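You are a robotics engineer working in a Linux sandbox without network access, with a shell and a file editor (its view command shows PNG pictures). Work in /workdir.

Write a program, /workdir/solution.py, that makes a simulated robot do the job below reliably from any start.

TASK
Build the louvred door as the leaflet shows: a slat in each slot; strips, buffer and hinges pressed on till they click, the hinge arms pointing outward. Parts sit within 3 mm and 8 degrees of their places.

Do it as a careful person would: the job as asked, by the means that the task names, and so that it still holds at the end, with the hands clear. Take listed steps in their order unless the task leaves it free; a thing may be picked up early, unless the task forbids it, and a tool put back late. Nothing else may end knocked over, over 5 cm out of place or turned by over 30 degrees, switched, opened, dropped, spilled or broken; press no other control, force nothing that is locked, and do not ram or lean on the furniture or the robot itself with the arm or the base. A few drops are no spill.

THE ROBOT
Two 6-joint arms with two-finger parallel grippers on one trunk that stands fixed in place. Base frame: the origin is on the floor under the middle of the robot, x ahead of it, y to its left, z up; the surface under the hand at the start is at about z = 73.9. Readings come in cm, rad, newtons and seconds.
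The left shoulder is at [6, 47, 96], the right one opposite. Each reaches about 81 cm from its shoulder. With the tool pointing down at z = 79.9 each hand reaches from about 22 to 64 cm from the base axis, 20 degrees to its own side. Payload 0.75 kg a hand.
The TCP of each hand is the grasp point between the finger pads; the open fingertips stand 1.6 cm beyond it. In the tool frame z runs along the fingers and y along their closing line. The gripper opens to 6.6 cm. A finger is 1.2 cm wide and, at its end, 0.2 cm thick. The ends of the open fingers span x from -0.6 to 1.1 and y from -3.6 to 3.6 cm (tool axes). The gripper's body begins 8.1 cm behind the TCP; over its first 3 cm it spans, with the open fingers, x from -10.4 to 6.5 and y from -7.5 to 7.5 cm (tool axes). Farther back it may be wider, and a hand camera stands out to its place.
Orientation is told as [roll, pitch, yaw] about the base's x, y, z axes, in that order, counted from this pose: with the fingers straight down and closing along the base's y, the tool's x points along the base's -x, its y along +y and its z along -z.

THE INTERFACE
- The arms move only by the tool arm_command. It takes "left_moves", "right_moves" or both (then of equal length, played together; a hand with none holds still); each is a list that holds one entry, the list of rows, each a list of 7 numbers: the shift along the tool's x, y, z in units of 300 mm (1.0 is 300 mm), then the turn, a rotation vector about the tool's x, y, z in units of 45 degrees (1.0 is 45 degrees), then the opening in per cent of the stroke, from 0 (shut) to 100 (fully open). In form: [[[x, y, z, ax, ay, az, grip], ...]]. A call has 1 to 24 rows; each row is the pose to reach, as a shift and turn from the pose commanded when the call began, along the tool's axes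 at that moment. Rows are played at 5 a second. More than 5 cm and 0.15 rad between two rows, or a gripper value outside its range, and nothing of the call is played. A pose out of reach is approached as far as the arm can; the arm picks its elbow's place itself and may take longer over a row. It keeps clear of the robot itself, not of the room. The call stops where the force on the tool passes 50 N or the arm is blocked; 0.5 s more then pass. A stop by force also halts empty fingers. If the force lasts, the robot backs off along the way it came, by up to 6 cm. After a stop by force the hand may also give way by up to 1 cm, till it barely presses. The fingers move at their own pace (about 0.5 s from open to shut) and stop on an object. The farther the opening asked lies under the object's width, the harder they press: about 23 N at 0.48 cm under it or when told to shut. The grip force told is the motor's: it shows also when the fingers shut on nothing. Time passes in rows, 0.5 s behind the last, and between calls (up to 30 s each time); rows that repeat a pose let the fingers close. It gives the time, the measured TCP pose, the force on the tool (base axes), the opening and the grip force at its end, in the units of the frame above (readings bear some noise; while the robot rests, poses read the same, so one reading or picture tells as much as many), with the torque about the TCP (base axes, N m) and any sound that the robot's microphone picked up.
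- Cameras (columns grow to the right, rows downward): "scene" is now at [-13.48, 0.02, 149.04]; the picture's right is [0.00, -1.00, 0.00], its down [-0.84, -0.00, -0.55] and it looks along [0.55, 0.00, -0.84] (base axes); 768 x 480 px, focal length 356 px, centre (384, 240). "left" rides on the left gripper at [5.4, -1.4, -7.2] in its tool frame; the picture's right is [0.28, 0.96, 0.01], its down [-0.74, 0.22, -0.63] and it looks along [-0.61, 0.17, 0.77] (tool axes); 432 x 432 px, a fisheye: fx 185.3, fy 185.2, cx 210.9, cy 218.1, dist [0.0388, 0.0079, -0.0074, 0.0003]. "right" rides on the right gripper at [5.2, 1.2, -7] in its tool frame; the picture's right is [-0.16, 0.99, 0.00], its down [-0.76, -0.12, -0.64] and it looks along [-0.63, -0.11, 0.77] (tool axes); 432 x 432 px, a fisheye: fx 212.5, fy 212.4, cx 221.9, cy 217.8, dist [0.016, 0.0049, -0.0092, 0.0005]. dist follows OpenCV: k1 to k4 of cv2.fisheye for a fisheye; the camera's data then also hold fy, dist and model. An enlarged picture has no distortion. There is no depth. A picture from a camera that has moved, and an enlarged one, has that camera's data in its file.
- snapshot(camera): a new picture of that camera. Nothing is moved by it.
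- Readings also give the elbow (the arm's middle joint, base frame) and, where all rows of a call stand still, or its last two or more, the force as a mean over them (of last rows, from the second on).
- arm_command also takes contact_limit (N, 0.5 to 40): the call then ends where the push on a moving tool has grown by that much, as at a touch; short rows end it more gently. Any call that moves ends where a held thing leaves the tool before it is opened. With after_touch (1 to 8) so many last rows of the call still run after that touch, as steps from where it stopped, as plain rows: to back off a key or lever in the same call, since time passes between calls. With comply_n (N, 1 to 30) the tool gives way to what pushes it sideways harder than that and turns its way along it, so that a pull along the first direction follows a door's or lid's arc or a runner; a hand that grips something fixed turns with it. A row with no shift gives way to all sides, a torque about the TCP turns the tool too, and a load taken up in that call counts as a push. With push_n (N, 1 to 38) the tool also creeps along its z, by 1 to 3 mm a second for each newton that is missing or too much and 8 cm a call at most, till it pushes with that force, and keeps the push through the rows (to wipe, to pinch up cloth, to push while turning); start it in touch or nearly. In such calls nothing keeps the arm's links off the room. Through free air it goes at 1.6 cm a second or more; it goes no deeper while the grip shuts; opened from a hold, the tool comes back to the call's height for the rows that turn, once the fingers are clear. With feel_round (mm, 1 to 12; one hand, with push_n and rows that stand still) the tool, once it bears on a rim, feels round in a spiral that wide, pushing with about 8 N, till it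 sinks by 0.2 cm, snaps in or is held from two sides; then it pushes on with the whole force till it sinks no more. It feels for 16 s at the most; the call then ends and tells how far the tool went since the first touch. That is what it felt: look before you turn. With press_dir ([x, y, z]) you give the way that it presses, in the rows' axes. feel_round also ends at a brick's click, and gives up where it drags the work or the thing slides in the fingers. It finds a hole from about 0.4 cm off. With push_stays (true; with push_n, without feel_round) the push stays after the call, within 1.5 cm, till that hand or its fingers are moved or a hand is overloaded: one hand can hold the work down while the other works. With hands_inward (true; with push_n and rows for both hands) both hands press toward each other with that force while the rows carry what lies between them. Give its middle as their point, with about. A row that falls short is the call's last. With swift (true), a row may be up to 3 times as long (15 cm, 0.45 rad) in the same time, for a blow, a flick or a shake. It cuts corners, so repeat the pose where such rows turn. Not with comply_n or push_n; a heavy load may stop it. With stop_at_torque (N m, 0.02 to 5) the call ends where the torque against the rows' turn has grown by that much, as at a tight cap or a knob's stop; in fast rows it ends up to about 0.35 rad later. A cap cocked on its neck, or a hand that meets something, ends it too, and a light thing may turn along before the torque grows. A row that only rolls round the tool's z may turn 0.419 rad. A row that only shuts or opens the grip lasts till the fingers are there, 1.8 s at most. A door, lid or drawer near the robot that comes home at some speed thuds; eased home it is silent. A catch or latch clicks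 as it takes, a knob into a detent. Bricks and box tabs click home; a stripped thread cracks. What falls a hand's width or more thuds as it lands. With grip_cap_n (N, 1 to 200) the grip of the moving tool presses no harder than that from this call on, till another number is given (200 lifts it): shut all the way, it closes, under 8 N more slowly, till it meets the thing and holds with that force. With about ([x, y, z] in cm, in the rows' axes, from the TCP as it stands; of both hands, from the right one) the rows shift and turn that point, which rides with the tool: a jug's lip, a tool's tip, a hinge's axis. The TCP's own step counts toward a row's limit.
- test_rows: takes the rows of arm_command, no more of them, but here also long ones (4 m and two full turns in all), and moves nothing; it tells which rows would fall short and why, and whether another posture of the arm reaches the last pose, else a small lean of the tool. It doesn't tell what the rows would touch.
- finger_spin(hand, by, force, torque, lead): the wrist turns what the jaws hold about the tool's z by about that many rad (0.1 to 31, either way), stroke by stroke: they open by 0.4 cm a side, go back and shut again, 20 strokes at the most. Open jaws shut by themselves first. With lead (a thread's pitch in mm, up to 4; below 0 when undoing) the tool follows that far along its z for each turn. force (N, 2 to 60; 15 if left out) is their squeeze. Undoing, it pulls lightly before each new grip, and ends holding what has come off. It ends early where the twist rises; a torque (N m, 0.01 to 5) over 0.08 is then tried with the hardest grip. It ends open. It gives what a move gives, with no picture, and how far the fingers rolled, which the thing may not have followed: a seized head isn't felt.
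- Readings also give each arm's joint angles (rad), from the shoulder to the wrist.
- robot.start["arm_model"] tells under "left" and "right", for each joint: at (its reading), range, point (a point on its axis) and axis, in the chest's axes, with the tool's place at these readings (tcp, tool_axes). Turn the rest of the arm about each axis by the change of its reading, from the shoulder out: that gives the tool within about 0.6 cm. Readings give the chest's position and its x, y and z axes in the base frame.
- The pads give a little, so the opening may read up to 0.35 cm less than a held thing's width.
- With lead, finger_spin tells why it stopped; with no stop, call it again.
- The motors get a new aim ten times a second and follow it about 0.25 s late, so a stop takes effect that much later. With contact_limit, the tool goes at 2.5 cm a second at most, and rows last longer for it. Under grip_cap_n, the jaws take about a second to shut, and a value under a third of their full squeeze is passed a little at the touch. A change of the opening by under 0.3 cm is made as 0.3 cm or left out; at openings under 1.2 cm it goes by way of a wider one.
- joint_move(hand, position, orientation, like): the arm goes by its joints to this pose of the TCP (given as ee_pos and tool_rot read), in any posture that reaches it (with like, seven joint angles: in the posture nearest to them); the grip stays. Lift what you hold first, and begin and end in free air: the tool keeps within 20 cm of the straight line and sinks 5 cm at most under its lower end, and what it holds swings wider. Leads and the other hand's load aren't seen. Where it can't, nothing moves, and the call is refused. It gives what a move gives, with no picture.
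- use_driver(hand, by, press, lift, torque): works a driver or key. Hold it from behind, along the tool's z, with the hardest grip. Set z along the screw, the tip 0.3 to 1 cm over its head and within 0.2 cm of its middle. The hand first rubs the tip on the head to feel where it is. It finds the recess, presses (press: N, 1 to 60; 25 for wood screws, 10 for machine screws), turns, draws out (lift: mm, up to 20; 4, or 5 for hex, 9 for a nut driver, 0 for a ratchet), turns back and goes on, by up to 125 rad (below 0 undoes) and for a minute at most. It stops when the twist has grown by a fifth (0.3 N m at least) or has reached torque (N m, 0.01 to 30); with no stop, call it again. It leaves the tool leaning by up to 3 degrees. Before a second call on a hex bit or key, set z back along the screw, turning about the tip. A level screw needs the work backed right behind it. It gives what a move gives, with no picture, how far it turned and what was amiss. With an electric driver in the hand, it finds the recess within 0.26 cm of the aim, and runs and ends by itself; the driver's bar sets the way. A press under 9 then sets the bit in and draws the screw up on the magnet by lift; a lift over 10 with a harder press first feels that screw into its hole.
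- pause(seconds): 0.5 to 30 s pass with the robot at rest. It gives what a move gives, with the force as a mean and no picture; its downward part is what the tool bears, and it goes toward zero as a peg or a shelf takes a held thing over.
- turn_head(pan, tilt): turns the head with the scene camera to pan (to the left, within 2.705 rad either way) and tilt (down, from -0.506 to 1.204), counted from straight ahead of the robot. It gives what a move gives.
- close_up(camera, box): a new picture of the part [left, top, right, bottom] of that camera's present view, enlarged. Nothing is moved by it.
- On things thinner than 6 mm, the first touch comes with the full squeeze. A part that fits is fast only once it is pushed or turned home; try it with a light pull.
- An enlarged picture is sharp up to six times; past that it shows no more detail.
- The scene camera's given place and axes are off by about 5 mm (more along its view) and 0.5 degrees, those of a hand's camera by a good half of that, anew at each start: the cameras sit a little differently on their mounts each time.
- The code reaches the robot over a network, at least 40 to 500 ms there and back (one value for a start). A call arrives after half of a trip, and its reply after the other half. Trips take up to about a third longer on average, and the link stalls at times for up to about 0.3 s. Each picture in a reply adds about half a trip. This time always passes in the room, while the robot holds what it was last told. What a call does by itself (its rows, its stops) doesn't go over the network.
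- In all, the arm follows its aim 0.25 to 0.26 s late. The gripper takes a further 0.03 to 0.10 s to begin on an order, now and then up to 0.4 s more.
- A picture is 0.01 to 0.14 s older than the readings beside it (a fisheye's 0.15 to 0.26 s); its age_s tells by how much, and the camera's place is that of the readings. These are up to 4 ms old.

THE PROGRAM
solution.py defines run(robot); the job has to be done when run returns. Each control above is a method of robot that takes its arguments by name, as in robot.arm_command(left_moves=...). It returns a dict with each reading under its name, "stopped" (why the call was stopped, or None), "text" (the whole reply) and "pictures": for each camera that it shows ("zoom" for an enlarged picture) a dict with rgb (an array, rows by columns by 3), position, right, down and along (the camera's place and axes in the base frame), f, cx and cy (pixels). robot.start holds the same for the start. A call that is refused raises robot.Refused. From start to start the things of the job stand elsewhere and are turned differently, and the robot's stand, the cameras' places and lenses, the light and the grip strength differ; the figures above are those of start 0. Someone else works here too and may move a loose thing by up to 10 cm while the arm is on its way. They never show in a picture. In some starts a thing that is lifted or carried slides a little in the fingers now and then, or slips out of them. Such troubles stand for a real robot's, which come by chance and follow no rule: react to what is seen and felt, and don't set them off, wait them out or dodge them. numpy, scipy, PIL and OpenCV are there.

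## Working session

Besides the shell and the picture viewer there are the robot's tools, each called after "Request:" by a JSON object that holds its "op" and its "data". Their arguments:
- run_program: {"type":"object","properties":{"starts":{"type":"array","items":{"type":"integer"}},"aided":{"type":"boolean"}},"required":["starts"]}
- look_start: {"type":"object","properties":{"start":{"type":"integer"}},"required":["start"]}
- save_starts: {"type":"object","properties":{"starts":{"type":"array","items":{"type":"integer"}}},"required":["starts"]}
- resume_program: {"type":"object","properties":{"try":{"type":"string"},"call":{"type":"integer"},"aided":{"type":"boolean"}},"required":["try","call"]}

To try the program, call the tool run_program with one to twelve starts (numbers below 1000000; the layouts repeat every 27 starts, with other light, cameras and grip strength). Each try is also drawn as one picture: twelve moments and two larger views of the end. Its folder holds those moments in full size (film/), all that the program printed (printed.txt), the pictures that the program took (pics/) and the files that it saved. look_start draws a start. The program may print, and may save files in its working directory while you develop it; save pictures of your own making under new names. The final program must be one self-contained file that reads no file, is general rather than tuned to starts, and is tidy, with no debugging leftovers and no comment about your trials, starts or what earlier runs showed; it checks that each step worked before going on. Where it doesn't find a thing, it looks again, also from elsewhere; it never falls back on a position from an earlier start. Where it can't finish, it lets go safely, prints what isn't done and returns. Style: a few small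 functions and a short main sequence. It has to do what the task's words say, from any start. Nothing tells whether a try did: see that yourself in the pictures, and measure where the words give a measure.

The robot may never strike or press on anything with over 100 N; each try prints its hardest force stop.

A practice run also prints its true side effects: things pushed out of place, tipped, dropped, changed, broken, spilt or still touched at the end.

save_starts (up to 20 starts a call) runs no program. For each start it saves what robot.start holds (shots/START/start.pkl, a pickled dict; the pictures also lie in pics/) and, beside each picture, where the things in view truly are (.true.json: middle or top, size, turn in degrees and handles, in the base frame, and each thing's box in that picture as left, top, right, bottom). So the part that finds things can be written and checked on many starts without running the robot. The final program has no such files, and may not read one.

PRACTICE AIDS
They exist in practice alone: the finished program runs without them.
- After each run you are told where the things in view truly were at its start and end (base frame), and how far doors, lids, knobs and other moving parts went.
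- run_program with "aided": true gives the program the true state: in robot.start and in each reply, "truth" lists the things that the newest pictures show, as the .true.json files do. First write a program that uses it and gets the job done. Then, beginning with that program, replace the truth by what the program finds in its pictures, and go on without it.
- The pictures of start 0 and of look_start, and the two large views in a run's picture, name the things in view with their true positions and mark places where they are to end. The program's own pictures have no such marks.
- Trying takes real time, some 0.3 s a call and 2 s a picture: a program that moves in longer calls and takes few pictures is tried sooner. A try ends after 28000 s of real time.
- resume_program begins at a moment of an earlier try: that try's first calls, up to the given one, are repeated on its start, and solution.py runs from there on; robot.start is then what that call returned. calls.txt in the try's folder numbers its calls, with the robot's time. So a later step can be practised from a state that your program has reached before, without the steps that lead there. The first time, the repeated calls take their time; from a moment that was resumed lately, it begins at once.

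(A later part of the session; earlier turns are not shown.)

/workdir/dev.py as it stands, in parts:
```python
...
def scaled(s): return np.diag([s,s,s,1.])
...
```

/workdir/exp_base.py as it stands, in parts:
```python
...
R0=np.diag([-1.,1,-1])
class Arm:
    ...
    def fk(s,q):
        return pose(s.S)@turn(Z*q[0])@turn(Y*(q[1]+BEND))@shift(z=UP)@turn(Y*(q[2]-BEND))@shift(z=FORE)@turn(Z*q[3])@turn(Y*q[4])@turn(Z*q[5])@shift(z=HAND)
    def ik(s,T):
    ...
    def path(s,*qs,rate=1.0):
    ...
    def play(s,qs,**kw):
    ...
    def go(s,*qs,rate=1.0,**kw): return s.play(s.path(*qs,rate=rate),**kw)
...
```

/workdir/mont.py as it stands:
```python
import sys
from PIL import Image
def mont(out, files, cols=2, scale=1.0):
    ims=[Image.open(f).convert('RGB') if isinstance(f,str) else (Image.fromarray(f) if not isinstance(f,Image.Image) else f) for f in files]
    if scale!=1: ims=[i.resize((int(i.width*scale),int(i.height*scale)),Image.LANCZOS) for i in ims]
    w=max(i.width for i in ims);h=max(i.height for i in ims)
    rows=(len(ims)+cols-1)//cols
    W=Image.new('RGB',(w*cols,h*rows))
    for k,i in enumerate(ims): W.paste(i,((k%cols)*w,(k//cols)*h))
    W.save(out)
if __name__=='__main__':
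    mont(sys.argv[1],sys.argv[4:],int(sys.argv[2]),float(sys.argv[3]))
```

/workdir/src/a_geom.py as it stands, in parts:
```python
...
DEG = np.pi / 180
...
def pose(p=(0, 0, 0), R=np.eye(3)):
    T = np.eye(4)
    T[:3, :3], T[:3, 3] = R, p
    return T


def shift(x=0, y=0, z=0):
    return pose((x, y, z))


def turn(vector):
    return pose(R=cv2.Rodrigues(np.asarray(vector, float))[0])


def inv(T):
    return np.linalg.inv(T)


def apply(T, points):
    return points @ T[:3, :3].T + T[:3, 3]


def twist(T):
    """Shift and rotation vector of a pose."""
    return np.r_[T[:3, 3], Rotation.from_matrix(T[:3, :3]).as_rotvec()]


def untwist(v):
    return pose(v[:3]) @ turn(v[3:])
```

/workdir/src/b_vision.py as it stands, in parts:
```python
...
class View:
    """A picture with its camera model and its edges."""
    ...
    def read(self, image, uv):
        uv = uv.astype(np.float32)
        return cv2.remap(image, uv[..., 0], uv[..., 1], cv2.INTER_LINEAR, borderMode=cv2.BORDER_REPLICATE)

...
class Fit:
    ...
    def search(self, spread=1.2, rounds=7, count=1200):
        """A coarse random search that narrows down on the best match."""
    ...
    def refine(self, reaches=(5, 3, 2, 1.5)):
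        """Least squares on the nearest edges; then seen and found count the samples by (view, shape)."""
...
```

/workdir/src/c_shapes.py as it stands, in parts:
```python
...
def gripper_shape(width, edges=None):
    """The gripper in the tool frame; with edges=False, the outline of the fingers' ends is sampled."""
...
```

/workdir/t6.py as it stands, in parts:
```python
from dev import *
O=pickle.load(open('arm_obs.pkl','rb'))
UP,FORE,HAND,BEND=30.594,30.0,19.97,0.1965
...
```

View /workdir/start0/pics/000_scene.png

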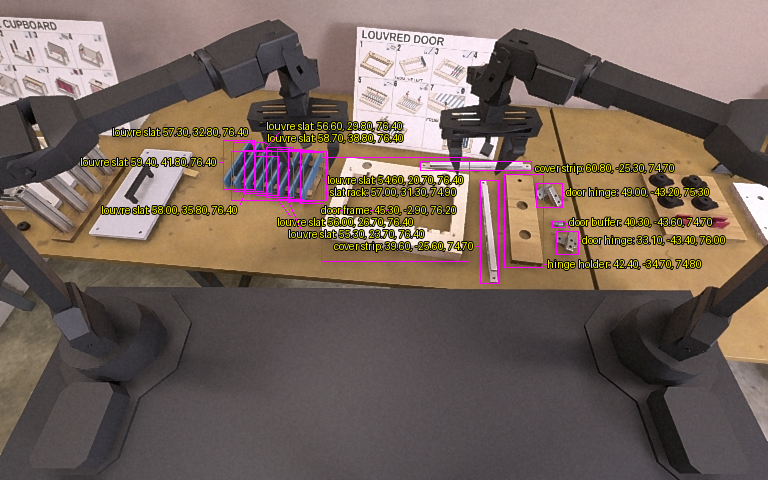

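```bash
cd /workdir && cat > t7.py <<'EOF'
from dev import *
O=pickle.load(open('arm_obs.pkl','rb'))
UP,FORE,HAND,BEND=30.594,30.0,19.97,0.1965
def frames(q):
    T=np.eye(4);out=[]
    for ax,a,l in zip((Z,Y,Y,Z,Y,Z),q+[0,BEND,-BEND,0,0,0],(0,UP,FORE,0,0,HAND)):
        out.append((T[:3,3],T[:3,:3]@ax)); T=T@turn(ax*a)@shift(z=l)
    return out,T
def feats(o,kind):
    fr,T=frames(o['q']);R=T[:3,:3]
    J=np.array([np.r_[R.T@np.cross(a,T[:3,3]-p),R.T@a] for p,a in fr]).T
    base=np.array([np.r_[R.T@e,0,0,0] for e in np.eye(3)]+[np.r_[R.T@np.cross(Z,o['read'][:3,3]-[43,0,76]),R.T@Z]]).T
    com=apply(T,np.array([-1.0,0,-11]))
    tau=np.array([np.cross(com-p,-Z)@a for p,a in fr])/np.array([1,40,30,10,10,1])
    sg=np.sign(o['cmd']-o['prev'])
    cols=[J*np.array([.02,.02,.02,.05,.05,.05]),base*np.array([.1,.1,.1,.005])]
    if 't' in kind: cols.append(np.eye(6)*np.array([.7,.7,.5,.03,.03,.03]))
    if 'b' in kind: cols.append(base*np.array([.5,.5,.5,0]))
    if 'g' in kind: cols.append(J*tau*.01)
    if 's' in kind: cols.append(J*sg*.004)
    if 'r' in kind: cols.append(np.r_[0*J[:3],J[3:]]*np.array([.02,.02,.02,.05,.05,.05]))
    return np.hstack(cols)
for kind in('','t','tb','tg','ts','tr','r','trg','trs','trgsb'):
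    res=[];loo=[];P=[]
    for s in range(15):
        for name in('left','right'):
            os_=[o for o in O if (o['s'],o['name'])==(s,name) and o['n']>200]
            if len(os_)<5: continue
            A=[feats(o,kind) for o in os_];W=[np.linalg.inv(o['cov']+np.diag([.07]*3+[.004]*3)**2) for o in os_]
            def solve(idx):
                H=np.eye(A[0].shape[1])+sum(A[i].T@W[i]@A[i] for i in idx); g=sum(A[i].T@W[i]@os_[i]['x'] for i in idx); return np.linalg.solve(H,g)
            p=solve(range(len(A)));P.append(p)
            for i,o in enumerate(os_):
                res.append(o['x']-A[i]@p); loo.append(o['x']-A[i]@solve([j for j in range(len(A)) if j!=i]))
    f=lambda r:np.median(np.abs(r),0)*1.48/np.repeat([.1,DEG],3)
    print(kind.ljust(6),len(res),f(res),f(loo))
    if kind in('trgsb','t','r'): print(np.mean(P,0).round(1));print(np.std(P,0).round(1))
EOF
python3 t7.py
```

```text
       263 [0.536 0.65  0.556 0.187 0.177 0.102] [0.647 0.755 0.655 0.213 0.191 0.119]
t      263 [0.486 0.534 0.558 0.157 0.166 0.088] [0.666 0.699 0.654 0.195 0.202 0.104]
[-0.1 -0.1  0.1  0.1 -0.   0.  -0.2  0.1 -0.1 -0.  -0.   0.   0.   0.   0.   0. ]
[0.8 0.3 0.4 0.9 0.5 0.5 0.9 1.  0.4 0.9 0.1 0.1 0.1 0.1 0.1 0.3]
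tb     263 [0.45  0.525 0.466 0.152 0.169 0.09 ] [0.653 0.704 0.645 0.194 0.204 0.103]
tg     263 [0.483 0.492 0.489 0.148 0.155 0.087] [0.7   0.688 0.645 0.197 0.205 0.118]
ts     263 [0.441 0.528 0.497 0.153 0.16  0.079] [0.742 0.748 0.704 0.197 0.213 0.123]
tr     263 [0.468 0.471 0.528 0.141 0.142 0.089] [0.706 0.721 0.751 0.194 0.198 0.112]
r      263 [0.559 0.614 0.543 0.183 0.184 0.093] [0.68  0.717 0.711 0.218 0.217 0.114]
[-0.1 -0.1  0.1  0.1 -0.   0.  -0.1  0.  -0.  -0.1  0.1 -0.  -0.  -0.   0.   0. ]
[0.8 0.3 0.3 0.8 0.4 0.3 0.8 0.9 0.3 0.8 0.3 0.1 0.1 0.1 0.1 0.3]
trg    263 [0.439 0.43  0.488 0.134 0.135 0.077] [0.712 0.652 0.734 0.195 0.192 0.113]
trs    263 [0.378 0.465 0.519 0.132 0.143 0.074] [0.742 0.793 0.866 0.205 0.199 0.125]
trgsb  263 [0.304 0.426 0.402 0.132 0.129 0.064] [0.687 0.725 0.791 0.192 0.201 0.12 ]
[-0.1 -0.1  0.   0.1 -0.   0.  -0.   0.  -0.  -0.  -0.   0.   0.1  0.   0.   0.  -0.   0.  -0.1  0.   0.  -0.  -0.   0.1  0.   0.1  0.  -0.  -0.   0.  -0.1 -0.   0.1
  0.   0.   0.   0.   0. ]
[0.7 0.2 0.2 0.8 0.4 0.3 0.1 0.1 0.1 0.3 0.1 0.1 0.2 0.1 0.1 0.2 0.5 0.5 0.3 0.  0.  0.2 0.1 0.3 0.3 0.2 0.1 0.1 0.1 0.1 0.1 0.1 0.3 0.1 0.1 0.1 0.1 0.3]
```

```bash
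cd /workdir
cat > solution.py <<'EOF'
exec(open('/workdir/exp_base.py').read())
def run(robot):
    L,R=Arm(robot,'left'),Arm(robot,'right')
    R.go(R.ik(pose((24,-54,110),R0)))
    A=L; log=[]
    rng=np.random.default_rng(1)
    def rec(tag): log.append((tag,A.cmd.copy(),A.q.copy(),A.read.copy(),A.r['left_contact_force'],A.r['clock']))
    rec('s')
    for p in [(30,20,92),(48,8,90),(38,35,90)]:
        q0=A.ik(pose(p,R0)); A.go(q0); rec('go')
        for d in [.04]*1+[.002]*6+[-.004]*14+[-.001]*6+[.06]+[.005]*3+[-.06]+[-.005]*3:
            A.play([A.cmd+d]); rec('step')
        A.play([A.cmd]*5); rec('wait')
    n=0
    while n<40:
        p=np.array([rng.uniform(25,50),rng.uniform(-5,40),rng.uniform(90,98)])
        q=A.ik(pose(p)@turn(np.r_[rng.uniform(-.55,.55,2),0])@turn(Z*rng.uniform(-1,1))@pose(R=R0))
        if q is None: continue
        qs=A.path(q)
        if min(A.fk(x)[2,3] for x in qs)<87 or max(apply(A.fk(x),np.array([[0,0,0],[-11,0,-12],[0,0,-20]]))[:,0].max() for x in qs)>58: continue
        A.play(qs); rec('big'); n+=1
    pickle.dump(log,open('log.pkl','wb'))
EOF
```

```text
(no output)
```

Request:
{"op": "run_program", "data": {"starts": [0,1,2], "aided": true}}

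```text
start 0: the program crashed; ended at 35 s after 30 calls; force stops 0; side effects: none; picture: runs/009_start0/film.png
truly, at the start (base frame, cm): door frame middle [45.3, -2.9, 76.2], turned -101.0 degrees; louvre slat middle [59.4, 41.8, 76.4], turned 0.0 degrees; louvre slat middle [58.7, 38.8, 76.4], turned 0.0 degrees; louvre slat middle [58.0, 35.8, 76.4], turned 0.0 degrees; louvre slat middle [57.3, 32.8, 76.4], turned 0.0 degrees; louvre slat middle [56.6, 29.8, 76.4], turned 0.0 degrees; louvre slat middle [56.0, 26.7, 76.4], turned 0.0 degrees; louvre slat middle [55.3, 23.7, 76.4], turned 0.0 degrees; louvre slat middle [54.6, 20.7, 76.4], turned 0.0 degrees; cover strip middle [39.6, -25.6, 74.7], turned -4.0 degrees; cover strip middle [60.8, -25.3, 74.7], turned -90.0 degrees; door hinge middle [49.0, -43.2, 75.3], turned 126.0 degrees; door hinge middle [33.1, -43.4, 76.0], turned 67.0 degrees; door buffer middle [40.3, -43.6, 74.7], turned -177.0 degrees; hinge holder middle [42.4, -34.7, 74.8], turned -97.0 degrees; slat rack middle [57.0, 31.3, 74.9], turned -103.0 degrees
truly, at the end (base frame, cm): door frame middle [45.3, -2.9, 76.2], turned -101.0 degrees; louvre slat middle [59.4, 41.8, 76.4], turned 0.0 degrees; louvre slat middle [58.7, 38.8, 76.4], turned 0.0 degrees; louvre slat middle [58.0, 35.8, 76.4], turned 0.0 degrees; louvre slat middle [57.3, 32.8, 76.4], turned 0.0 degrees; louvre slat middle [56.6, 29.8, 76.4], turned 0.0 degrees; louvre slat middle [56.0, 26.7, 76.4], turned 0.0 degrees; louvre slat middle [55.3, 23.7, 76.4], turned 0.0 degrees; louvre slat middle [54.6, 20.7, 76.4], turned 0.0 degrees; cover strip middle [39.6, -25.6, 74.7], turned -4.0 degrees; cover strip middle [60.8, -25.3, 74.7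], turned -90.0 degrees; door hinge middle [49.0, -43.2, 75.3], turned 126.0 degrees; door hinge middle [33.1, -43.4, 76.0], turned 67.0 degrees; door buffer middle [40.3, -43.6, 74.7], turned -177.0 degrees; slat rack middle [57.0, 31.3, 74.9], turned -103.0 degrees; plinth clip middle [40.4, -73.9, 76.1], turned -95.0 degrees
Traceback (most recent call last):
  File "solution.py", line 12, in run
    A.play([A.cmd+d]); rec('step')
    ~~~~~~^^^^^^^^^^^
  File "<string>", line 40, in play
Refused: row 1 steps farther than a row can; nothing moved

start 1: the program crashed; ended at 35 s after 30 calls; force stops 0; side effects: none; picture: runs/009_start1/film.png
truly, at the start (base frame, cm): door frame middle [39.7, 12.3, 76.3], turned 0.0 degrees; louvre slat middle [37.9, 53.0, 76.5], turned 100.0 degrees; louvre slat middle [38.4, 50.1, 76.5], turned 100.0 degrees; louvre slat middle [38.9, 47.2, 76.5], turned 100.0 degrees; louvre slat middle [39.5, 44.3, 76.5], turned 100.0 degrees; louvre slat middle [40.0, 41.4, 76.5], turned 100.0 degrees; louvre slat middle [40.5, 38.4, 76.5], turned 100.0 degrees; louvre slat middle [41.0, 35.5, 76.5], turned 100.0 degrees; louvre slat middle [41.5, 32.6, 76.5], turned 100.0 degrees; cover strip middle [43.2, -12.5, 74.9], turned 0.0 degrees; cover strip middle [41.2, -34.8, 74.9], turned -178.0 degrees; door hinge middle [70.3, -20.5, 76.2], turned -125.0 degrees; door hinge middle [50.4, -5.0, 75.5], turned -58.0 degrees; door buffer middle [35.3, -3.2, 74.9], turned 112.0 degrees; slat rack middle [39.7, 42.8, 75.1], turned -80.0 degrees; hinge holder middle [40.9, -28.7, 75.0], turned -87.0 degrees
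truly, at the end (base frame, cm): door frame middle [39.7, 12.3, 76.3], turned 0.0 degrees; louvre slat middle [37.9, 53.0, 76.5], turned 100.0 degrees; louvre slat middle [38.4, 50.1, 76.5], turned 100.0 degrees; louvre slat middle [38.9, 47.2, 76.5], turned 100.0 degrees; louvre slat middle [39.5, 44.3, 76.5], turned 100.0 degrees; louvre slat middle [40.0, 41.4, 76.5], turned 100.0 degrees; louvre slat middle [40.5, 38.4, 76.5], turned 100.0 degrees; louvre slat middle [41.0, 35.5, 76.5], turned 100.0 degrees; louvre slat middle [41.5, 32.6, 76.5], turned 100.0 degrees; cover strip middle [43.2, -12.5, 74.9], turned 0.0 degrees; cover strip middle [41.2, -34.8, 74.9], turned -178.0 degrees; door hinge middle [70.3, -20.5, 76.2], turned -125.0 degrees; door hinge middle [50.4, -5.0, 75.5], turned -58.0 degrees; door buffer middle [35.3, -3.2, 74.9], turned 112.0 degrees; slat rack middle [39.7, 42.8, 75.1], turned -80.0 degrees; plinth clip middle [47.1, -65.1, 76.3], turned -87.0 degrees
Traceback (most recent call last):
  File "solution.py", line 12, in run
    A.play([A.cmd+d]); rec('step')
    ~~~~~~^^^^^^^^^^^
  File "<string>", line 40, in play
Refused: row 1 steps farther than a row can; nothing moved

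start 2: the program crashed; ended at 35 s after 30 calls; force stops 0; side effects: none; picture: runs/009_start2/film.png
truly, at the start (base frame, cm): door frame middle [44.5, -3.1, 77.3], turned -87.0 degrees; louvre slat middle [31.9, 42.9, 77.5], turned 122.0 degrees; louvre slat middle [33.6, 40.1, 77.5], turned 122.0 degrees; louvre slat middle [35.3, 37.4, 77.5], turned 122.0 degrees; louvre slat middle [37.0, 34.7, 77.5], turned 122.0 degrees; louvre slat middle [38.7, 32.0, 77.5], turned 122.0 degrees; louvre slat middle [40.4, 29.3, 77.5], turned 122.0 degrees; louvre slat middle [42.1, 26.5, 77.5], turned 122.0 degrees; louvre slat middle [43.8, 23.8, 77.5], turned 122.0 degrees; cover strip middle [47.5, -26.1, 75.8], turned 0.0 degrees; cover strip middle [45.9, -45.7, 75.8], turned -1.0 degrees; door hinge middle [69.5, -34.6, 77.1], turned -86.0 degrees; door hinge middle [51.2, -31.3, 76.4], turned -94.0 degrees; door buffer middle [33.8, -30.8, 75.7], turned 35.0 degrees; slat rack middle [37.9, 33.3, 76.0], turned -58.0 degrees; hinge holder middle [46.8, -37.3, 75.8], turned -86.0 degrees
truly, at the end (base frame, cm): door frame middle [44.5, -3.1, 77.3], turned -87.0 degrees; louvre slat middle [31.9, 42.9, 77.5], turned 122.0 degrees; louvre slat middle [33.6, 40.1, 77.5], turned 122.0 degrees; louvre slat middle [35.3, 37.4, 77.5], turned 122.0 degrees; louvre slat middle [37.0, 34.7, 77.5], turned 122.0 degrees; louvre slat middle [38.7, 32.0, 77.5], turned 122.0 degrees; louvre slat middle [40.4, 29.3, 77.5], turned 122.0 degrees; louvre slat middle [42.1, 26.5, 77.5], turned 122.0 degrees; louvre slat middle [43.8, 23.8, 77.5], turned 122.0 degrees; cover strip middle [47.5, -26.1, 75.8], turned 0.0 degrees; cover strip middle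 [45.9, -45.7, 75.8], turned -1.0 degrees; door hinge middle [69.5, -34.6, 77.1], turned -86.0 degrees; door hinge middle [51.2, -31.3, 76.4], turned -94.0 degrees; door buffer middle [33.8, -30.8, 75.7], turned 35.0 degrees; slat rack middle [37.9, 33.3, 76.0], turned -58.0 degrees; hinge holder middle [46.8, -37.3, 75.8], turned -86.0 degrees
Traceback (most recent call last):
  File "solution.py", line 12, in run
    A.play([A.cmd+d]); rec('step')
    ~~~~~~^^^^^^^^^^^
  File "<string>", line 40, in play
Refused: row 1 steps farther than a row can; nothing moved
```

```bash
cd /workdir && sed -i 's/A.play(\[A.cmd+d\])/A.go(A.cmd+d,rate=.5)/' solution.py
```

```text
(no output)
```

Request:
{"op": "run_program", "data": {"starts": [0,2], "aided": true}}

```text
start 0: the program ran to its end; ended at 229 s after 152 calls; force stops 0; side effects: none; picture: runs/010_start0/film.png
truly, at the start (base frame, cm): door frame middle [45.3, -2.9, 76.2], turned -101.0 degrees; louvre slat middle [59.4, 41.8, 76.4], turned 0.0 degrees; louvre slat middle [58.7, 38.8, 76.4], turned 0.0 degrees; louvre slat middle [58.0, 35.8, 76.4], turned 0.0 degrees; louvre slat middle [57.3, 32.8, 76.4], turned 0.0 degrees; louvre slat middle [56.6, 29.8, 76.4], turned 0.0 degrees; louvre slat middle [56.0, 26.7, 76.4], turned 0.0 degrees; louvre slat middle [55.3, 23.7, 76.4], turned 0.0 degrees; louvre slat middle [54.6, 20.7, 76.4], turned 0.0 degrees; cover strip middle [39.6, -25.6, 74.7], turned -4.0 degrees; cover strip middle [60.8, -25.3, 74.7], turned -90.0 degrees; door hinge middle [49.0, -43.2, 75.3], turned 126.0 degrees; door hinge middle [33.1, -43.4, 76.0], turned 67.0 degrees; door buffer middle [40.3, -43.6, 74.7], turned -177.0 degrees; hinge holder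 middle [42.4, -34.7, 74.8], turned -97.0 degrees; slat rack middle [57.0, 31.3, 74.9], turned -103.0 degrees
truly, at the end (base frame, cm): door frame middle [45.3, -2.9, 76.2], turned -101.0 degrees; louvre slat middle [59.4, 41.8, 76.4], turned 0.0 degrees; louvre slat middle [58.7, 38.8, 76.4], turned 0.0 degrees; louvre slat middle [58.0, 35.8, 76.4], turned 0.0 degrees; louvre slat middle [57.3, 32.8, 76.4], turned 0.0 degrees; louvre slat middle [56.6, 29.8, 76.4], turned 0.0 degrees; louvre slat middle [56.0, 26.7, 76.4], turned 0.0 degrees; louvre slat middle [55.3, 23.7, 76.4], turned 0.0 degrees; louvre slat middle [54.6, 20.7, 76.4], turned 0.0 degrees; cover strip middle [39.6, -25.6, 74.7], turned -4.0 degrees; cover strip middle [60.8, -25.3, 74.7], turned -90.0 degrees; door hinge middle [49.0, -43.2, 75.3], turned 126.0 degrees; door hinge middle [33.1, -43.4, 76.0], turned 67.0 degrees; door buffer middle [40.3, -43.6, 74.7], turned -177.0 degrees; slat rack middle [57.0, 31.3, 74.9], turned -103.0 degrees; plinth clip middle [40.4, -73.9, 76.1], turned -95.0 degrees

start 2: the program ran to its end; ended at 233 s after 152 calls; force stops 0; side effects: none; picture: runs/010_start2/film.png
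truly, at the start (base frame, cm): door frame middle [44.5, -3.1, 77.3], turned -87.0 degrees; louvre slat middle [31.9, 42.9, 77.5], turned 122.0 degrees; louvre slat middle [33.6, 40.1, 77.5], turned 122.0 degrees; louvre slat middle [35.3, 37.4, 77.5], turned 122.0 degrees; louvre slat middle [37.0, 34.7, 77.5], turned 122.0 degrees; louvre slat middle [38.7, 32.0, 77.5], turned 122.0 degrees; louvre slat middle [40.4, 29.3, 77.5], turned 122.0 degrees; louvre slat middle [42.1, 26.5, 77.5], turned 122.0 degrees; louvre slat middle [43.8, 23.8, 77.5], turned 122.0 degrees; cover strip middle [47.5, -26.1, 75.8], turned 0.0 degrees; cover strip middle [45.9, -45.7, 75.8], turned -1.0 degrees; door hinge middle [69.5, -34.6, 77.1], turned -86.0 degrees; door hinge middle [51.2, -31.3, 76.4], turned -94.0 degrees; door buffer middle [33.8, -30.8, 75.7], turned 35.0 degrees; slat rack middle [37.9, 33.3, 76.0], turned -58.0 degrees; hinge holder middle [46.8, -37.3, 75.8], turned -86.0 degrees
truly, at the end (base frame, cm): door frame middle [44.5, -3.1, 77.3], turned -87.0 degrees; louvre slat middle [31.9, 42.9, 77.5], turned 122.0 degrees; louvre slat middle [33.6, 40.1, 77.5], turned 122.0 degrees; louvre slat middle [35.3, 37.4, 77.5], turned 122.0 degrees; louvre slat middle [37.0, 34.7, 77.5], turned 122.0 degrees; louvre slat middle [38.7, 32.0, 77.5], turned 122.0 degrees; louvre slat middle [40.4, 29.3, 77.5], turned 122.0 degrees; louvre slat middle [42.1, 26.5, 77.5], turned 122.0 degrees; louvre slat middle [43.8, 23.8, 77.5], turned 122.0 degrees; cover strip middle [47.5, -26.1, 75.8], turned 0.0 degrees; cover strip middle [45.9, -45.7, 75.8], turned -1.0 degrees; door hinge middle [69.5, -34.6, 77.1], turned -86.0 degrees; door hinge middle [51.2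, -31.3, 76.4], turned -94.0 degrees; door buffer middle [33.8, -30.8, 75.7], turned 35.0 degrees; slat rack middle [37.9, 33.3, 76.0], turned -58.0 degrees; hinge holder middle [46.8, -37.3, 75.8], turned -86.0 degrees
```

```bash
cd /workdir && cat > t8.py <<'EOF'
from dev import *
im=np.full((1000,1560,3),255,np.uint8)
for n,s in enumerate((0,2)):
    log=pickle.load(open(f'runs/010_start{s}/log.pkl','rb'))
    for k in range(3):
        seg=log[1+37*k:1+37*(k+1)]
        c=np.array([l[1] for l in seg]);q=np.array([l[2] for l in seg])
        for j in range(6):
            ox,oy=j*260+10,(n*3+k)*165+125
            for i in range(len(c)):
                cv2.circle(im,(ox+i*6,int(oy-(c[i,j]-c[0,j])*1600)),2,(0,0,255),-1)
                cv2.circle(im,(ox+i*6,int(oy-(q[i,j]-c[0,j])*1600)),2,(255,0,0),-1)
mont('v/a.png',[im],1)
EOF
python3 t8.py
```

```text
(no output)
```

View /workdir/v/a.png

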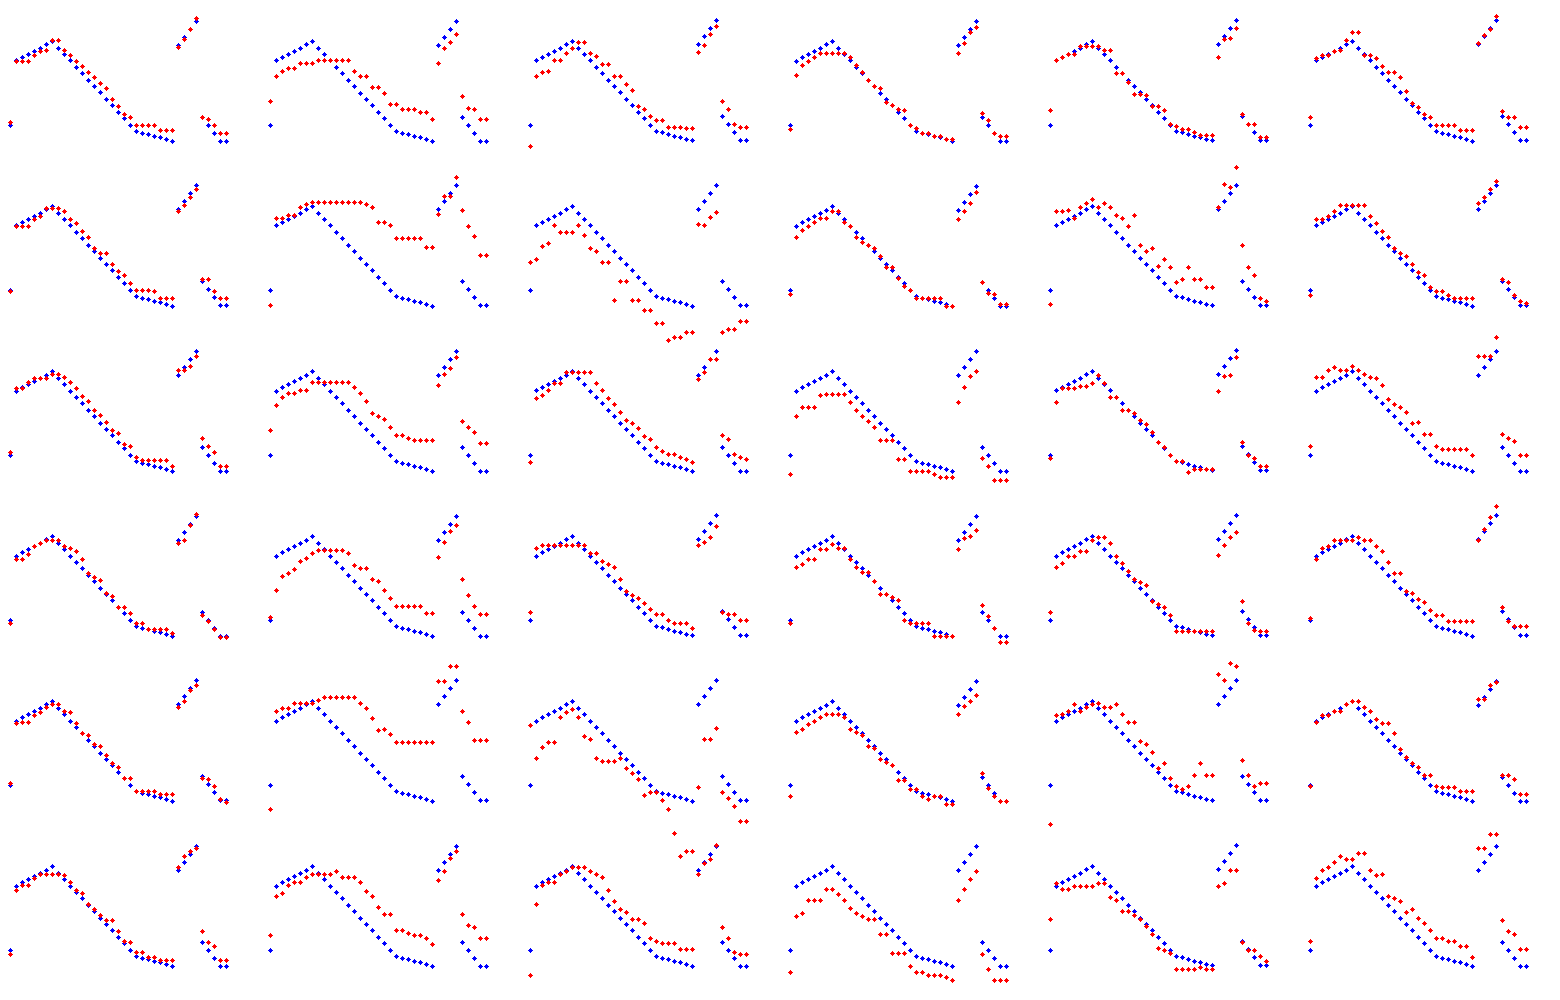

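```bash
cd /workdir && cat > t9.py <<'EOF'
from dev import *
UP,FORE,HAND,BEND=30.594,30.0,19.97,0.1965
def frames(q):
    T=np.eye(4);out=[]
    for ax,a,l in zip((Z,Y,Y,Z,Y,Z),q+[0,BEND,-BEND,0,0,0],(0,UP,FORE,0,0,HAND)):
        out.append((T[:3,3],T[:3,:3]@ax)); T=T@turn(ax*a)@shift(z=l)
    return out,T
log=pickle.load(open(f'runs/010_start0/log.pkl','rb'))
for l in log[1:30]+log[38:66]:
    fc,C=frames(l[1]);fq,Q=frames(l[2])
    print((1000*(l[1]-l[2])).round(0),(10*(C[:3,3]-Q[:3,3])).round(1),(10*(l[3][:3,3]-Q[:3,3]-[6,47,96])).round(1),np.array(l[4]))
for s in (0,2):
    log=pickle.load(open(f'runs/010_start{s}/log.pkl','rb'))
    A=[];b=[]
    for p,l in zip(log,log[1:]):
        if l[0]!='big':continue
        fr,T=frames(l[2])
        J=np.array([np.r_[np.cross(a,-pp),a] for pp,a in fr]).T
        pts=[(fr[2][0],1.0),(fr[3][0],1.0),(apply(T,np.array([-1.0,0,-11])),1.0)]
        tau=np.array([sum(m*np.cross(c-pp,-Z)@a for c,m in pts[(0,0,1,2,2,2)[j]:]) for j,(pp,a) in enumerate(fr)])/[1,100,50,10,10,10]
        sg=np.sign(l[1]-p[1])
        A.append(np.c_[np.diag(sg),np.diag(sg*abs(tau)),np.diag(tau),inv(J)*[50,50,50,1,1,1]]); b.append(l[1]-l[2])
    A=np.vstack(A);b=np.hstack(b); x=np.linalg.solve(A.T@A+.01*np.eye(24),A.T@b)
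    print(x.reshape(4,6)*1000); print((b-A@x).reshape(-1,6).std(0)*1000)
EOF
python3 t9.py
```

```text
[ -2. -15.  13.   3.  -9.  -5.] [-1.4  1.5  1.7] [-0.6  0.1  0.1] [ 8.7 -9.6 -2.6]
[ 0.  9.  9.  9. -0. -2.] [-1.4  3.9 -5.4] [0.  0.1 0.2] [-0.3  0.   3.9]
[ 2.  8.  9.  5. -0. -2.] [-1.4  3.9 -5.1] [-0.1  0.2  0.5] [-0.6 -0.4  3.3]
[ 4.  8. 10.  4. -0.  0.] [-1.3  4.5 -5.3] [ 0.2  0.4 -0.1] [-0.2 -0.4  3.6]
[ 2. 10.  5.  4.  2.  0.] [-1.   3.2 -4.7] [-0.1  0.3 -0.2] [ 0.6 -1.5  4.8]
[ 2.  9.  7.  3. -1.  1.] [-1.2  3.1 -4.9] [-0.4  0.2 -0.5] [-1.9  1.1  2.2]
[ 3. 11.  5.  5.  1. -3.] [-0.5  3.4 -5. ] [ 0.3  0.6 -0.3] [ 0.8 -1.4  5.4]
[-1. 13.  4.  7.  3. -6.] [-1.3  2.9 -5.3] [-0.4  0.1 -0.5] [ 0.  -1.5  4.2]
[ -5.   7.  -4.   3.  -1. -10.] [ 0.  -1.5 -1.7] [ 0.1 -0.3  0.4] [-3.2  3.7  1.3]
[-3.  3. -8. -1. -2.  0.] [ 1.2 -2.8  0.5] [ 0.7 -0.   0.4] [-4.9  4.9 -0.9]
[-4. -1. -5. -2. -6. -4.] [ 0.8 -3.2  1.1] [-0.1  0.3  0. ] [-2.6  4.4 -2.3]
[-4. -5. -7. -1.  4. -6.] [ 0.3 -2.3  3.2] [0.3 0.2 0.3] [ 2.8 -3.2 -2.6]
[-5. -9. -6. -1. -0. -5.] [ 0.5 -3.1  4.2] [-0.2  0.   0.1] [ 1.9 -1.6 -4.1]
[ -5. -13. -10.   0.   2.  -5.] [ 1.4 -3.8  6.6] [-0.2  0.1  0.2] [ 1.1 -1.  -5.3]
[ -6. -10.  -7.   0.   5.  -9.] [-0.1 -2.7  5. ] [-0.1  0.6 -0.2] [ 5.2 -3.8 -4.3]
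[ -6. -11. -11.  -3.   1. -10.] [ 0.9 -4.7  6.3] [-0.1 -0.1 -0.1] [ 1.6 -1.8 -6. ]
[ -7. -15. -10.   2.  -2.  -5.] [ 1.6 -4.7  7.5] [-0.  -0.5  0.7] [ 2.5 -1.7 -5.8]
[ -4. -12. -10.   0.   1.  -2.] [ 1.5 -3.6  6.5] [0.2 0.3 0.1] [ 1.5 -2.5 -5.8]
[ -4. -16.  -4.  -2.  -3.  -3.] [ 0.5 -3.1  6.4] [0.2 0.  0.6] [ 4.  -3.1 -5.4]
[ -3. -16.  -6.  -5.  -5.  -3.] [ 1. -4.  7.] [-0.2 -0.  -0.2] [ 3.6 -1.4 -5.5]
[ -5. -13.  -6.   0.  -0.  -5.] [ 0.4 -3.   6. ] [ 0.3  0.4 -0.1] [ 3.4 -3.9 -4.2]
[ -4. -17.  -7.  -2.  -3.  -4.] [ 1.1 -3.8  7.8] [0.4 0.4 0. ] [ 2.8 -2.2 -6.7]
[ -5. -15.  -8.   0.  -2.  -5.] [ 1.1 -3.8  7.3] [0.5 0.1 0.2] [ 2.3 -2.6 -5.9]
[ -6. -16.  -5.  -1.  -3.  -6.] [ 0.1 -3.6  6.9] [-0.2 -0.2  0.2] [ 2.5 -2.8 -5.2]
[ -7. -17.  -6.   0.  -2.  -7.] [ 0.1 -3.8  7.5] [-0.2  0.2  0.2] [ 2.4 -1.2 -4.8]
[ -5. -16.  -7.  -1.  -1.  -5.] [ 0.6 -3.5  7.5] [-0.5  0.3 -0.3] [ 3.2 -2.7 -5.5]
[ -6. -17.  -7.  -0.  -2.  -6.] [ 0.6 -3.8  7.8] [-0.   0.   0.1] [ 2.6 -1.9 -6.6]
[ -7. -14.  -8.  -1.  -3.  -7.] [ 0.4 -4.5  7. ] [-0.1 -0.2 -0.3] [ 1.6 -1.6 -5.7]
[ 1. 11.  4.  5.  8. -1.] [-1.7  3.7 -4.6] [-0.1  0.5 -0.4] [-0.5 -0.1  3.1]
[  1.  10. -17.   3.   9.   3.] [ 1.6  0.3 -0.3] [-0.9 -0.2  0.2] [-16.9  14.5  -3.4]
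[ 0. -4. 21.  7. -9. -4.] [-0.8  2.7 -3.5] [ 0.2 -0.3  0.1] [ 1.4 -1.3  3.7]
[ 2. -2. 15.  5. -7. -2.] [ 0.2  2.8 -2.9] [ 0.1 -0.1 -0. ] [ 2.7 -3.1  4.1]
[ 4. -2. 15.  4. -6. -2.] [ 0.6  3.6 -2.8] [-0.1 -0.   0.3] [-10.2   7.8   1.1]
[ 2. -0.  6.  4.  1. -3.] [ 0.2  2.5 -1.3] [ 0.2 -0.   0.7] [ 4.6 -4.8  3.3]
[ 2. -3. 12.  3. -4. -5.] [-0.   2.4 -1.4] [-0.3  0.2 -0.6] [-18.5  15.7  -0.6]
[-1. -3. 14.  5. -4. -3.] [-1.1  1.7 -1.9] [-0.4 -0.2  0.2] [-2.7  2.   2.3]
[ 1. -2. 16.  3. -5. -1.] [-1.   2.5 -3. ] [-0.6  0.2 -0.2] [-4.5  3.5  2.3]
[-3. -6.  8. -1. -4. -5.] [-1.4 -1.1  1.3] [ 0.  -0.3  0.3] [ 7.3 -7.1  2.5]
[ -5. -10.  10.   2. -10.  -9.] [-0.8 -2.2  2.8] [ 0.2  0.6 -0.4] [-13.   10.1  -1.7]
[ -4. -14.  14.   0. -12.  -6.] [-0.8 -2.   3.9] [ 0.1 -0.1  0. ] [-6.1  4.6 -0.4]
[ -6. -18.  12.   3. -11.  -6.] [-0.7 -2.8  6.7] [-0.2 -0.1 -0.2] [ 0.1  0.  -1.9]
[ -5. -22.  15.   2. -13.  -5.] [-0.4 -2.6  8.1] [-0.1 -0.2 -0. ] [ 1.8 -2.2 -2.1]
[ -5. -26.  11.   0. -12.  -5.] [ 0.1 -3.6 11.5] [0.6 0.2 0. ] [-2.2  2.6 -4.3]
[ -2. -30.  31.  -2. -23.  -2.] [-0.5 -1.4  8. ] [ 0.4  0.4 -0.3] [-6.7  6.1 -3.6]
[ -3. -34.  15.  -1.  -8.  -3.] [-0.2 -2.2 15. ] [ 0.3  0.2 -0.2] [ 14.3 -11.9  -3. ]
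[ -7. -37.  11.   2.  -8.  -5.] [-0.5 -4.1 17.9] [-0.2 -0.2  0.7] [ 7.7 -5.4 -5. ]
[ -4. -39.  19.  -2. -14.  -4.] [-0.2 -3.2 16.7] [0.1 0.1 0.4] [ 18.3 -14.7  -1.9]
[ -4. -34.  15.   1.  -7.  -3.] [-0.6 -2.  15.2] [0.1 0.3 0. ] [ 22.8 -19.9  -0.4]
[ -5. -38.  17.   2. -15.  -5.] [ 0.1 -3.3 16.9] [-0.   0.1 -0. ] [ 3.1 -2.1 -5.3]
[ -4. -40.  13.   0. -14.  -2.] [ 0.7 -3.6 19.3] [ 0.  -0.3  0.4] [ 2.7 -3.3 -6.2]
[ -4. -36.  17.   1.  -9.  -3.] [-0.8 -2.  15.9] [0.2 0.3 0.6] [ 22.2 -21.9   0. ]
[ -5. -37.  16.   0. -12.  -4.] [-0.7 -3.1 16.8] [0.2 0.2 0.6] [ 1.5 -1.  -5.5]
[ -6. -38.  26.  -1. -20.  -3.] [-1.5 -3.4 14.4] [-0.2  0.   0.4] [-0.6  0.8 -5.8]
[ -6. -39.  23.  -2. -14.  -2.] [-2.  -3.2 15.9] [-0.6 -0.3  0.3] [ 8.  -7.3 -4. ]
[ -3. -40.  22.  -3. -15.  -3.] [-0.6 -2.4 16.7] [-0.2  0.2  0.4] [10.3 -8.5 -4.3]
[ -4. -35.  18.   1. -11.  -4.] [-0.8 -2.  15.1] [-0.1  0.3 -0.7] [ 12.2 -10.9  -3.2]
[ -5. -36.  17.  -0. -12.  -5.] [-1.  -2.9 16. ] [-0.2  0.4 -0.7] [ 1.5 -1.1 -7. ]
[[  1.384   5.095   4.511   3.971   3.87    4.105]
 [  0.      8.449   2.588   5.385  -1.13  -18.23 ]
 [  0.    -17.346  -4.536  -4.624  -4.709  -2.127]
 [ -1.386   1.295   2.745  12.074  11.288   0.474]]
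[2.259 2.617 4.125 3.057 3.429 3.377]
[[  1.002   4.045  12.656   5.179   4.375   3.676]
 [  0.     10.212  -2.994  -3.762   1.013 -28.353]
 [  0.    -21.056  -9.612 -20.399  -5.083 -54.103]
 [ -4.268   4.194   5.812  20.379  17.687   2.094]]
[5.133 4.598 6.777 3.638 5.751 5.038]
```

```bash
cd /workdir && sed -n 8,10p runs/010_start0/calls.txt | cut -c1-300; cat > solution.py <<'EOF'
exec(open('/workdir/exp_base.py').read())
def run(robot):
    L,R=Arm(robot,'left'),Arm(robot,'right')
    R.go(R.ik(pose((24,-54,110),R0)))
    A=L; log=[]
    def rec(tag,pic=True): log.append((tag,A.cmd.copy(),A.q.copy(),A.read.copy(),A.r['text'],robot.snapshot(camera='left')['pictures']['left'] if pic else None))
    T=pose((36,3,86),R0); A.go(A.ik(T)); rec('go')
    for i in range(8):
        T=shift(z=-.001)@T; A.play([A.ik(T)]); rec('tiny')
    for i in range(14):
        T=shift(z=-.03)@T; A.play([A.ik(T)]); rec('small')
    for i in range(14):
        T=shift(z=-.2)@T; A.play([A.ik(T)]); rec('mid')
    for i in range(8):
        T=shift(z=-.2)@T; A.play([A.ik(T)]*3); rec('rep')
    pickle.dump(log,open('log.pkl','wb'))
EOF
cat > t9.py <<'EOF'
from dev import *
log=pickle.load(open(f'runs/011_start0/log.pkl','rb'))
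print(log[3][4])
k=1.033;W=shift(45.3,-2.9,73.9+3.4*k)@turn(Z*-101*DEG)@scaled(k)
x0=np.zeros(6);g=gripper_shape(6.6)
for l in log:
    v=View(l[5]);M=inv(log[0][3])@View(log[0][5]).told
    H=lambda x:l[3]@untwist(x0+x)
    F=Fit([v],lambda x:[[(FRAME,inv(H(x)@M)@W),(g,inv(M))]],[.7]*3+[.05]*3)
    if l is log[0]: F.search()
    F.refine()
    if l is log[0]: x0=F.x;F.x=0*x0
    print(l[0].ljust(6),(twist(inv(log[0][3])@l[3])*np.repeat([10,1000],3)).round(1),(F.x*np.repeat([10,1000],3)).round(1),(twist(inv(l[3])@v.told@inv(M))*np.repeat([10,1000],3)).round(1),((l[2]-log[0][2])*1000).round())
EOF
```

```text
8 11.4 s arm_command
9 12.4 s arm_command
10 13.5 s arm_command
```

Request:
{"op": "run_program", "data": {"starts": [0], "aided": true}}

```text
start 0: the program ran to its end; ended at 79 s after 91 calls; force stops 0; side effects: none; picture: runs/011_start0/film.png
truly, at the start (base frame, cm): door frame middle [45.3, -2.9, 76.2], turned -101.0 degrees; louvre slat middle [59.4, 41.8, 76.4], turned 0.0 degrees; louvre slat middle [58.7, 38.8, 76.4], turned 0.0 degrees; louvre slat middle [58.0, 35.8, 76.4], turned 0.0 degrees; louvre slat middle [57.3, 32.8, 76.4], turned 0.0 degrees; louvre slat middle [56.6, 29.8, 76.4], turned 0.0 degrees; louvre slat middle [56.0, 26.7, 76.4], turned 0.0 degrees; louvre slat middle [55.3, 23.7, 76.4], turned 0.0 degrees; louvre slat middle [54.6, 20.7, 76.4], turned 0.0 degrees; cover strip middle [39.6, -25.6, 74.7], turned -4.0 degrees; cover strip middle [60.8, -25.3, 74.7], turned -90.0 degrees; door hinge middle [49.0, -43.2, 75.3], turned 126.0 degrees; door hinge middle [33.1, -43.4, 76.0], turned 67.0 degrees; door buffer middle [40.3, -43.6, 74.7], turned -177.0 degrees; hinge holder middle [42.4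, -34.7, 74.8], turned -97.0 degrees; slat rack middle [57.0, 31.3, 74.9], turned -103.0 degrees
truly, at the end (base frame, cm): door frame middle [45.3, -2.9, 76.2], turned -101.0 degrees; louvre slat middle [59.4, 41.8, 76.4], turned 0.0 degrees; louvre slat middle [58.7, 38.8, 76.4], turned 0.0 degrees; louvre slat middle [58.0, 35.8, 76.4], turned 0.0 degrees; louvre slat middle [57.3, 32.8, 76.4], turned 0.0 degrees; louvre slat middle [56.6, 29.8, 76.4], turned 0.0 degrees; louvre slat middle [56.0, 26.7, 76.4], turned 0.0 degrees; louvre slat middle [55.3, 23.7, 76.4], turned 0.0 degrees; louvre slat middle [54.6, 20.7, 76.4], turned 0.0 degrees; cover strip middle [39.6, -25.6, 74.7], turned -4.0 degrees; cover strip middle [60.8, -25.3, 74.7], turned -90.0 degrees; door hinge middle [49.0, -43.2, 75.3], turned 126.0 degrees; door hinge middle [33.1, -43.4, 76.0], turned 67.0 degrees; door buffer middle [40.3, -43.6, 74.7], turned -177.0 degrees; slat rack middle [57.0, 31.3, 74.9], turned -103.0 degrees; hinge holder middle [42.4, -34.7, 74.8], turned -97.0 degrees
```

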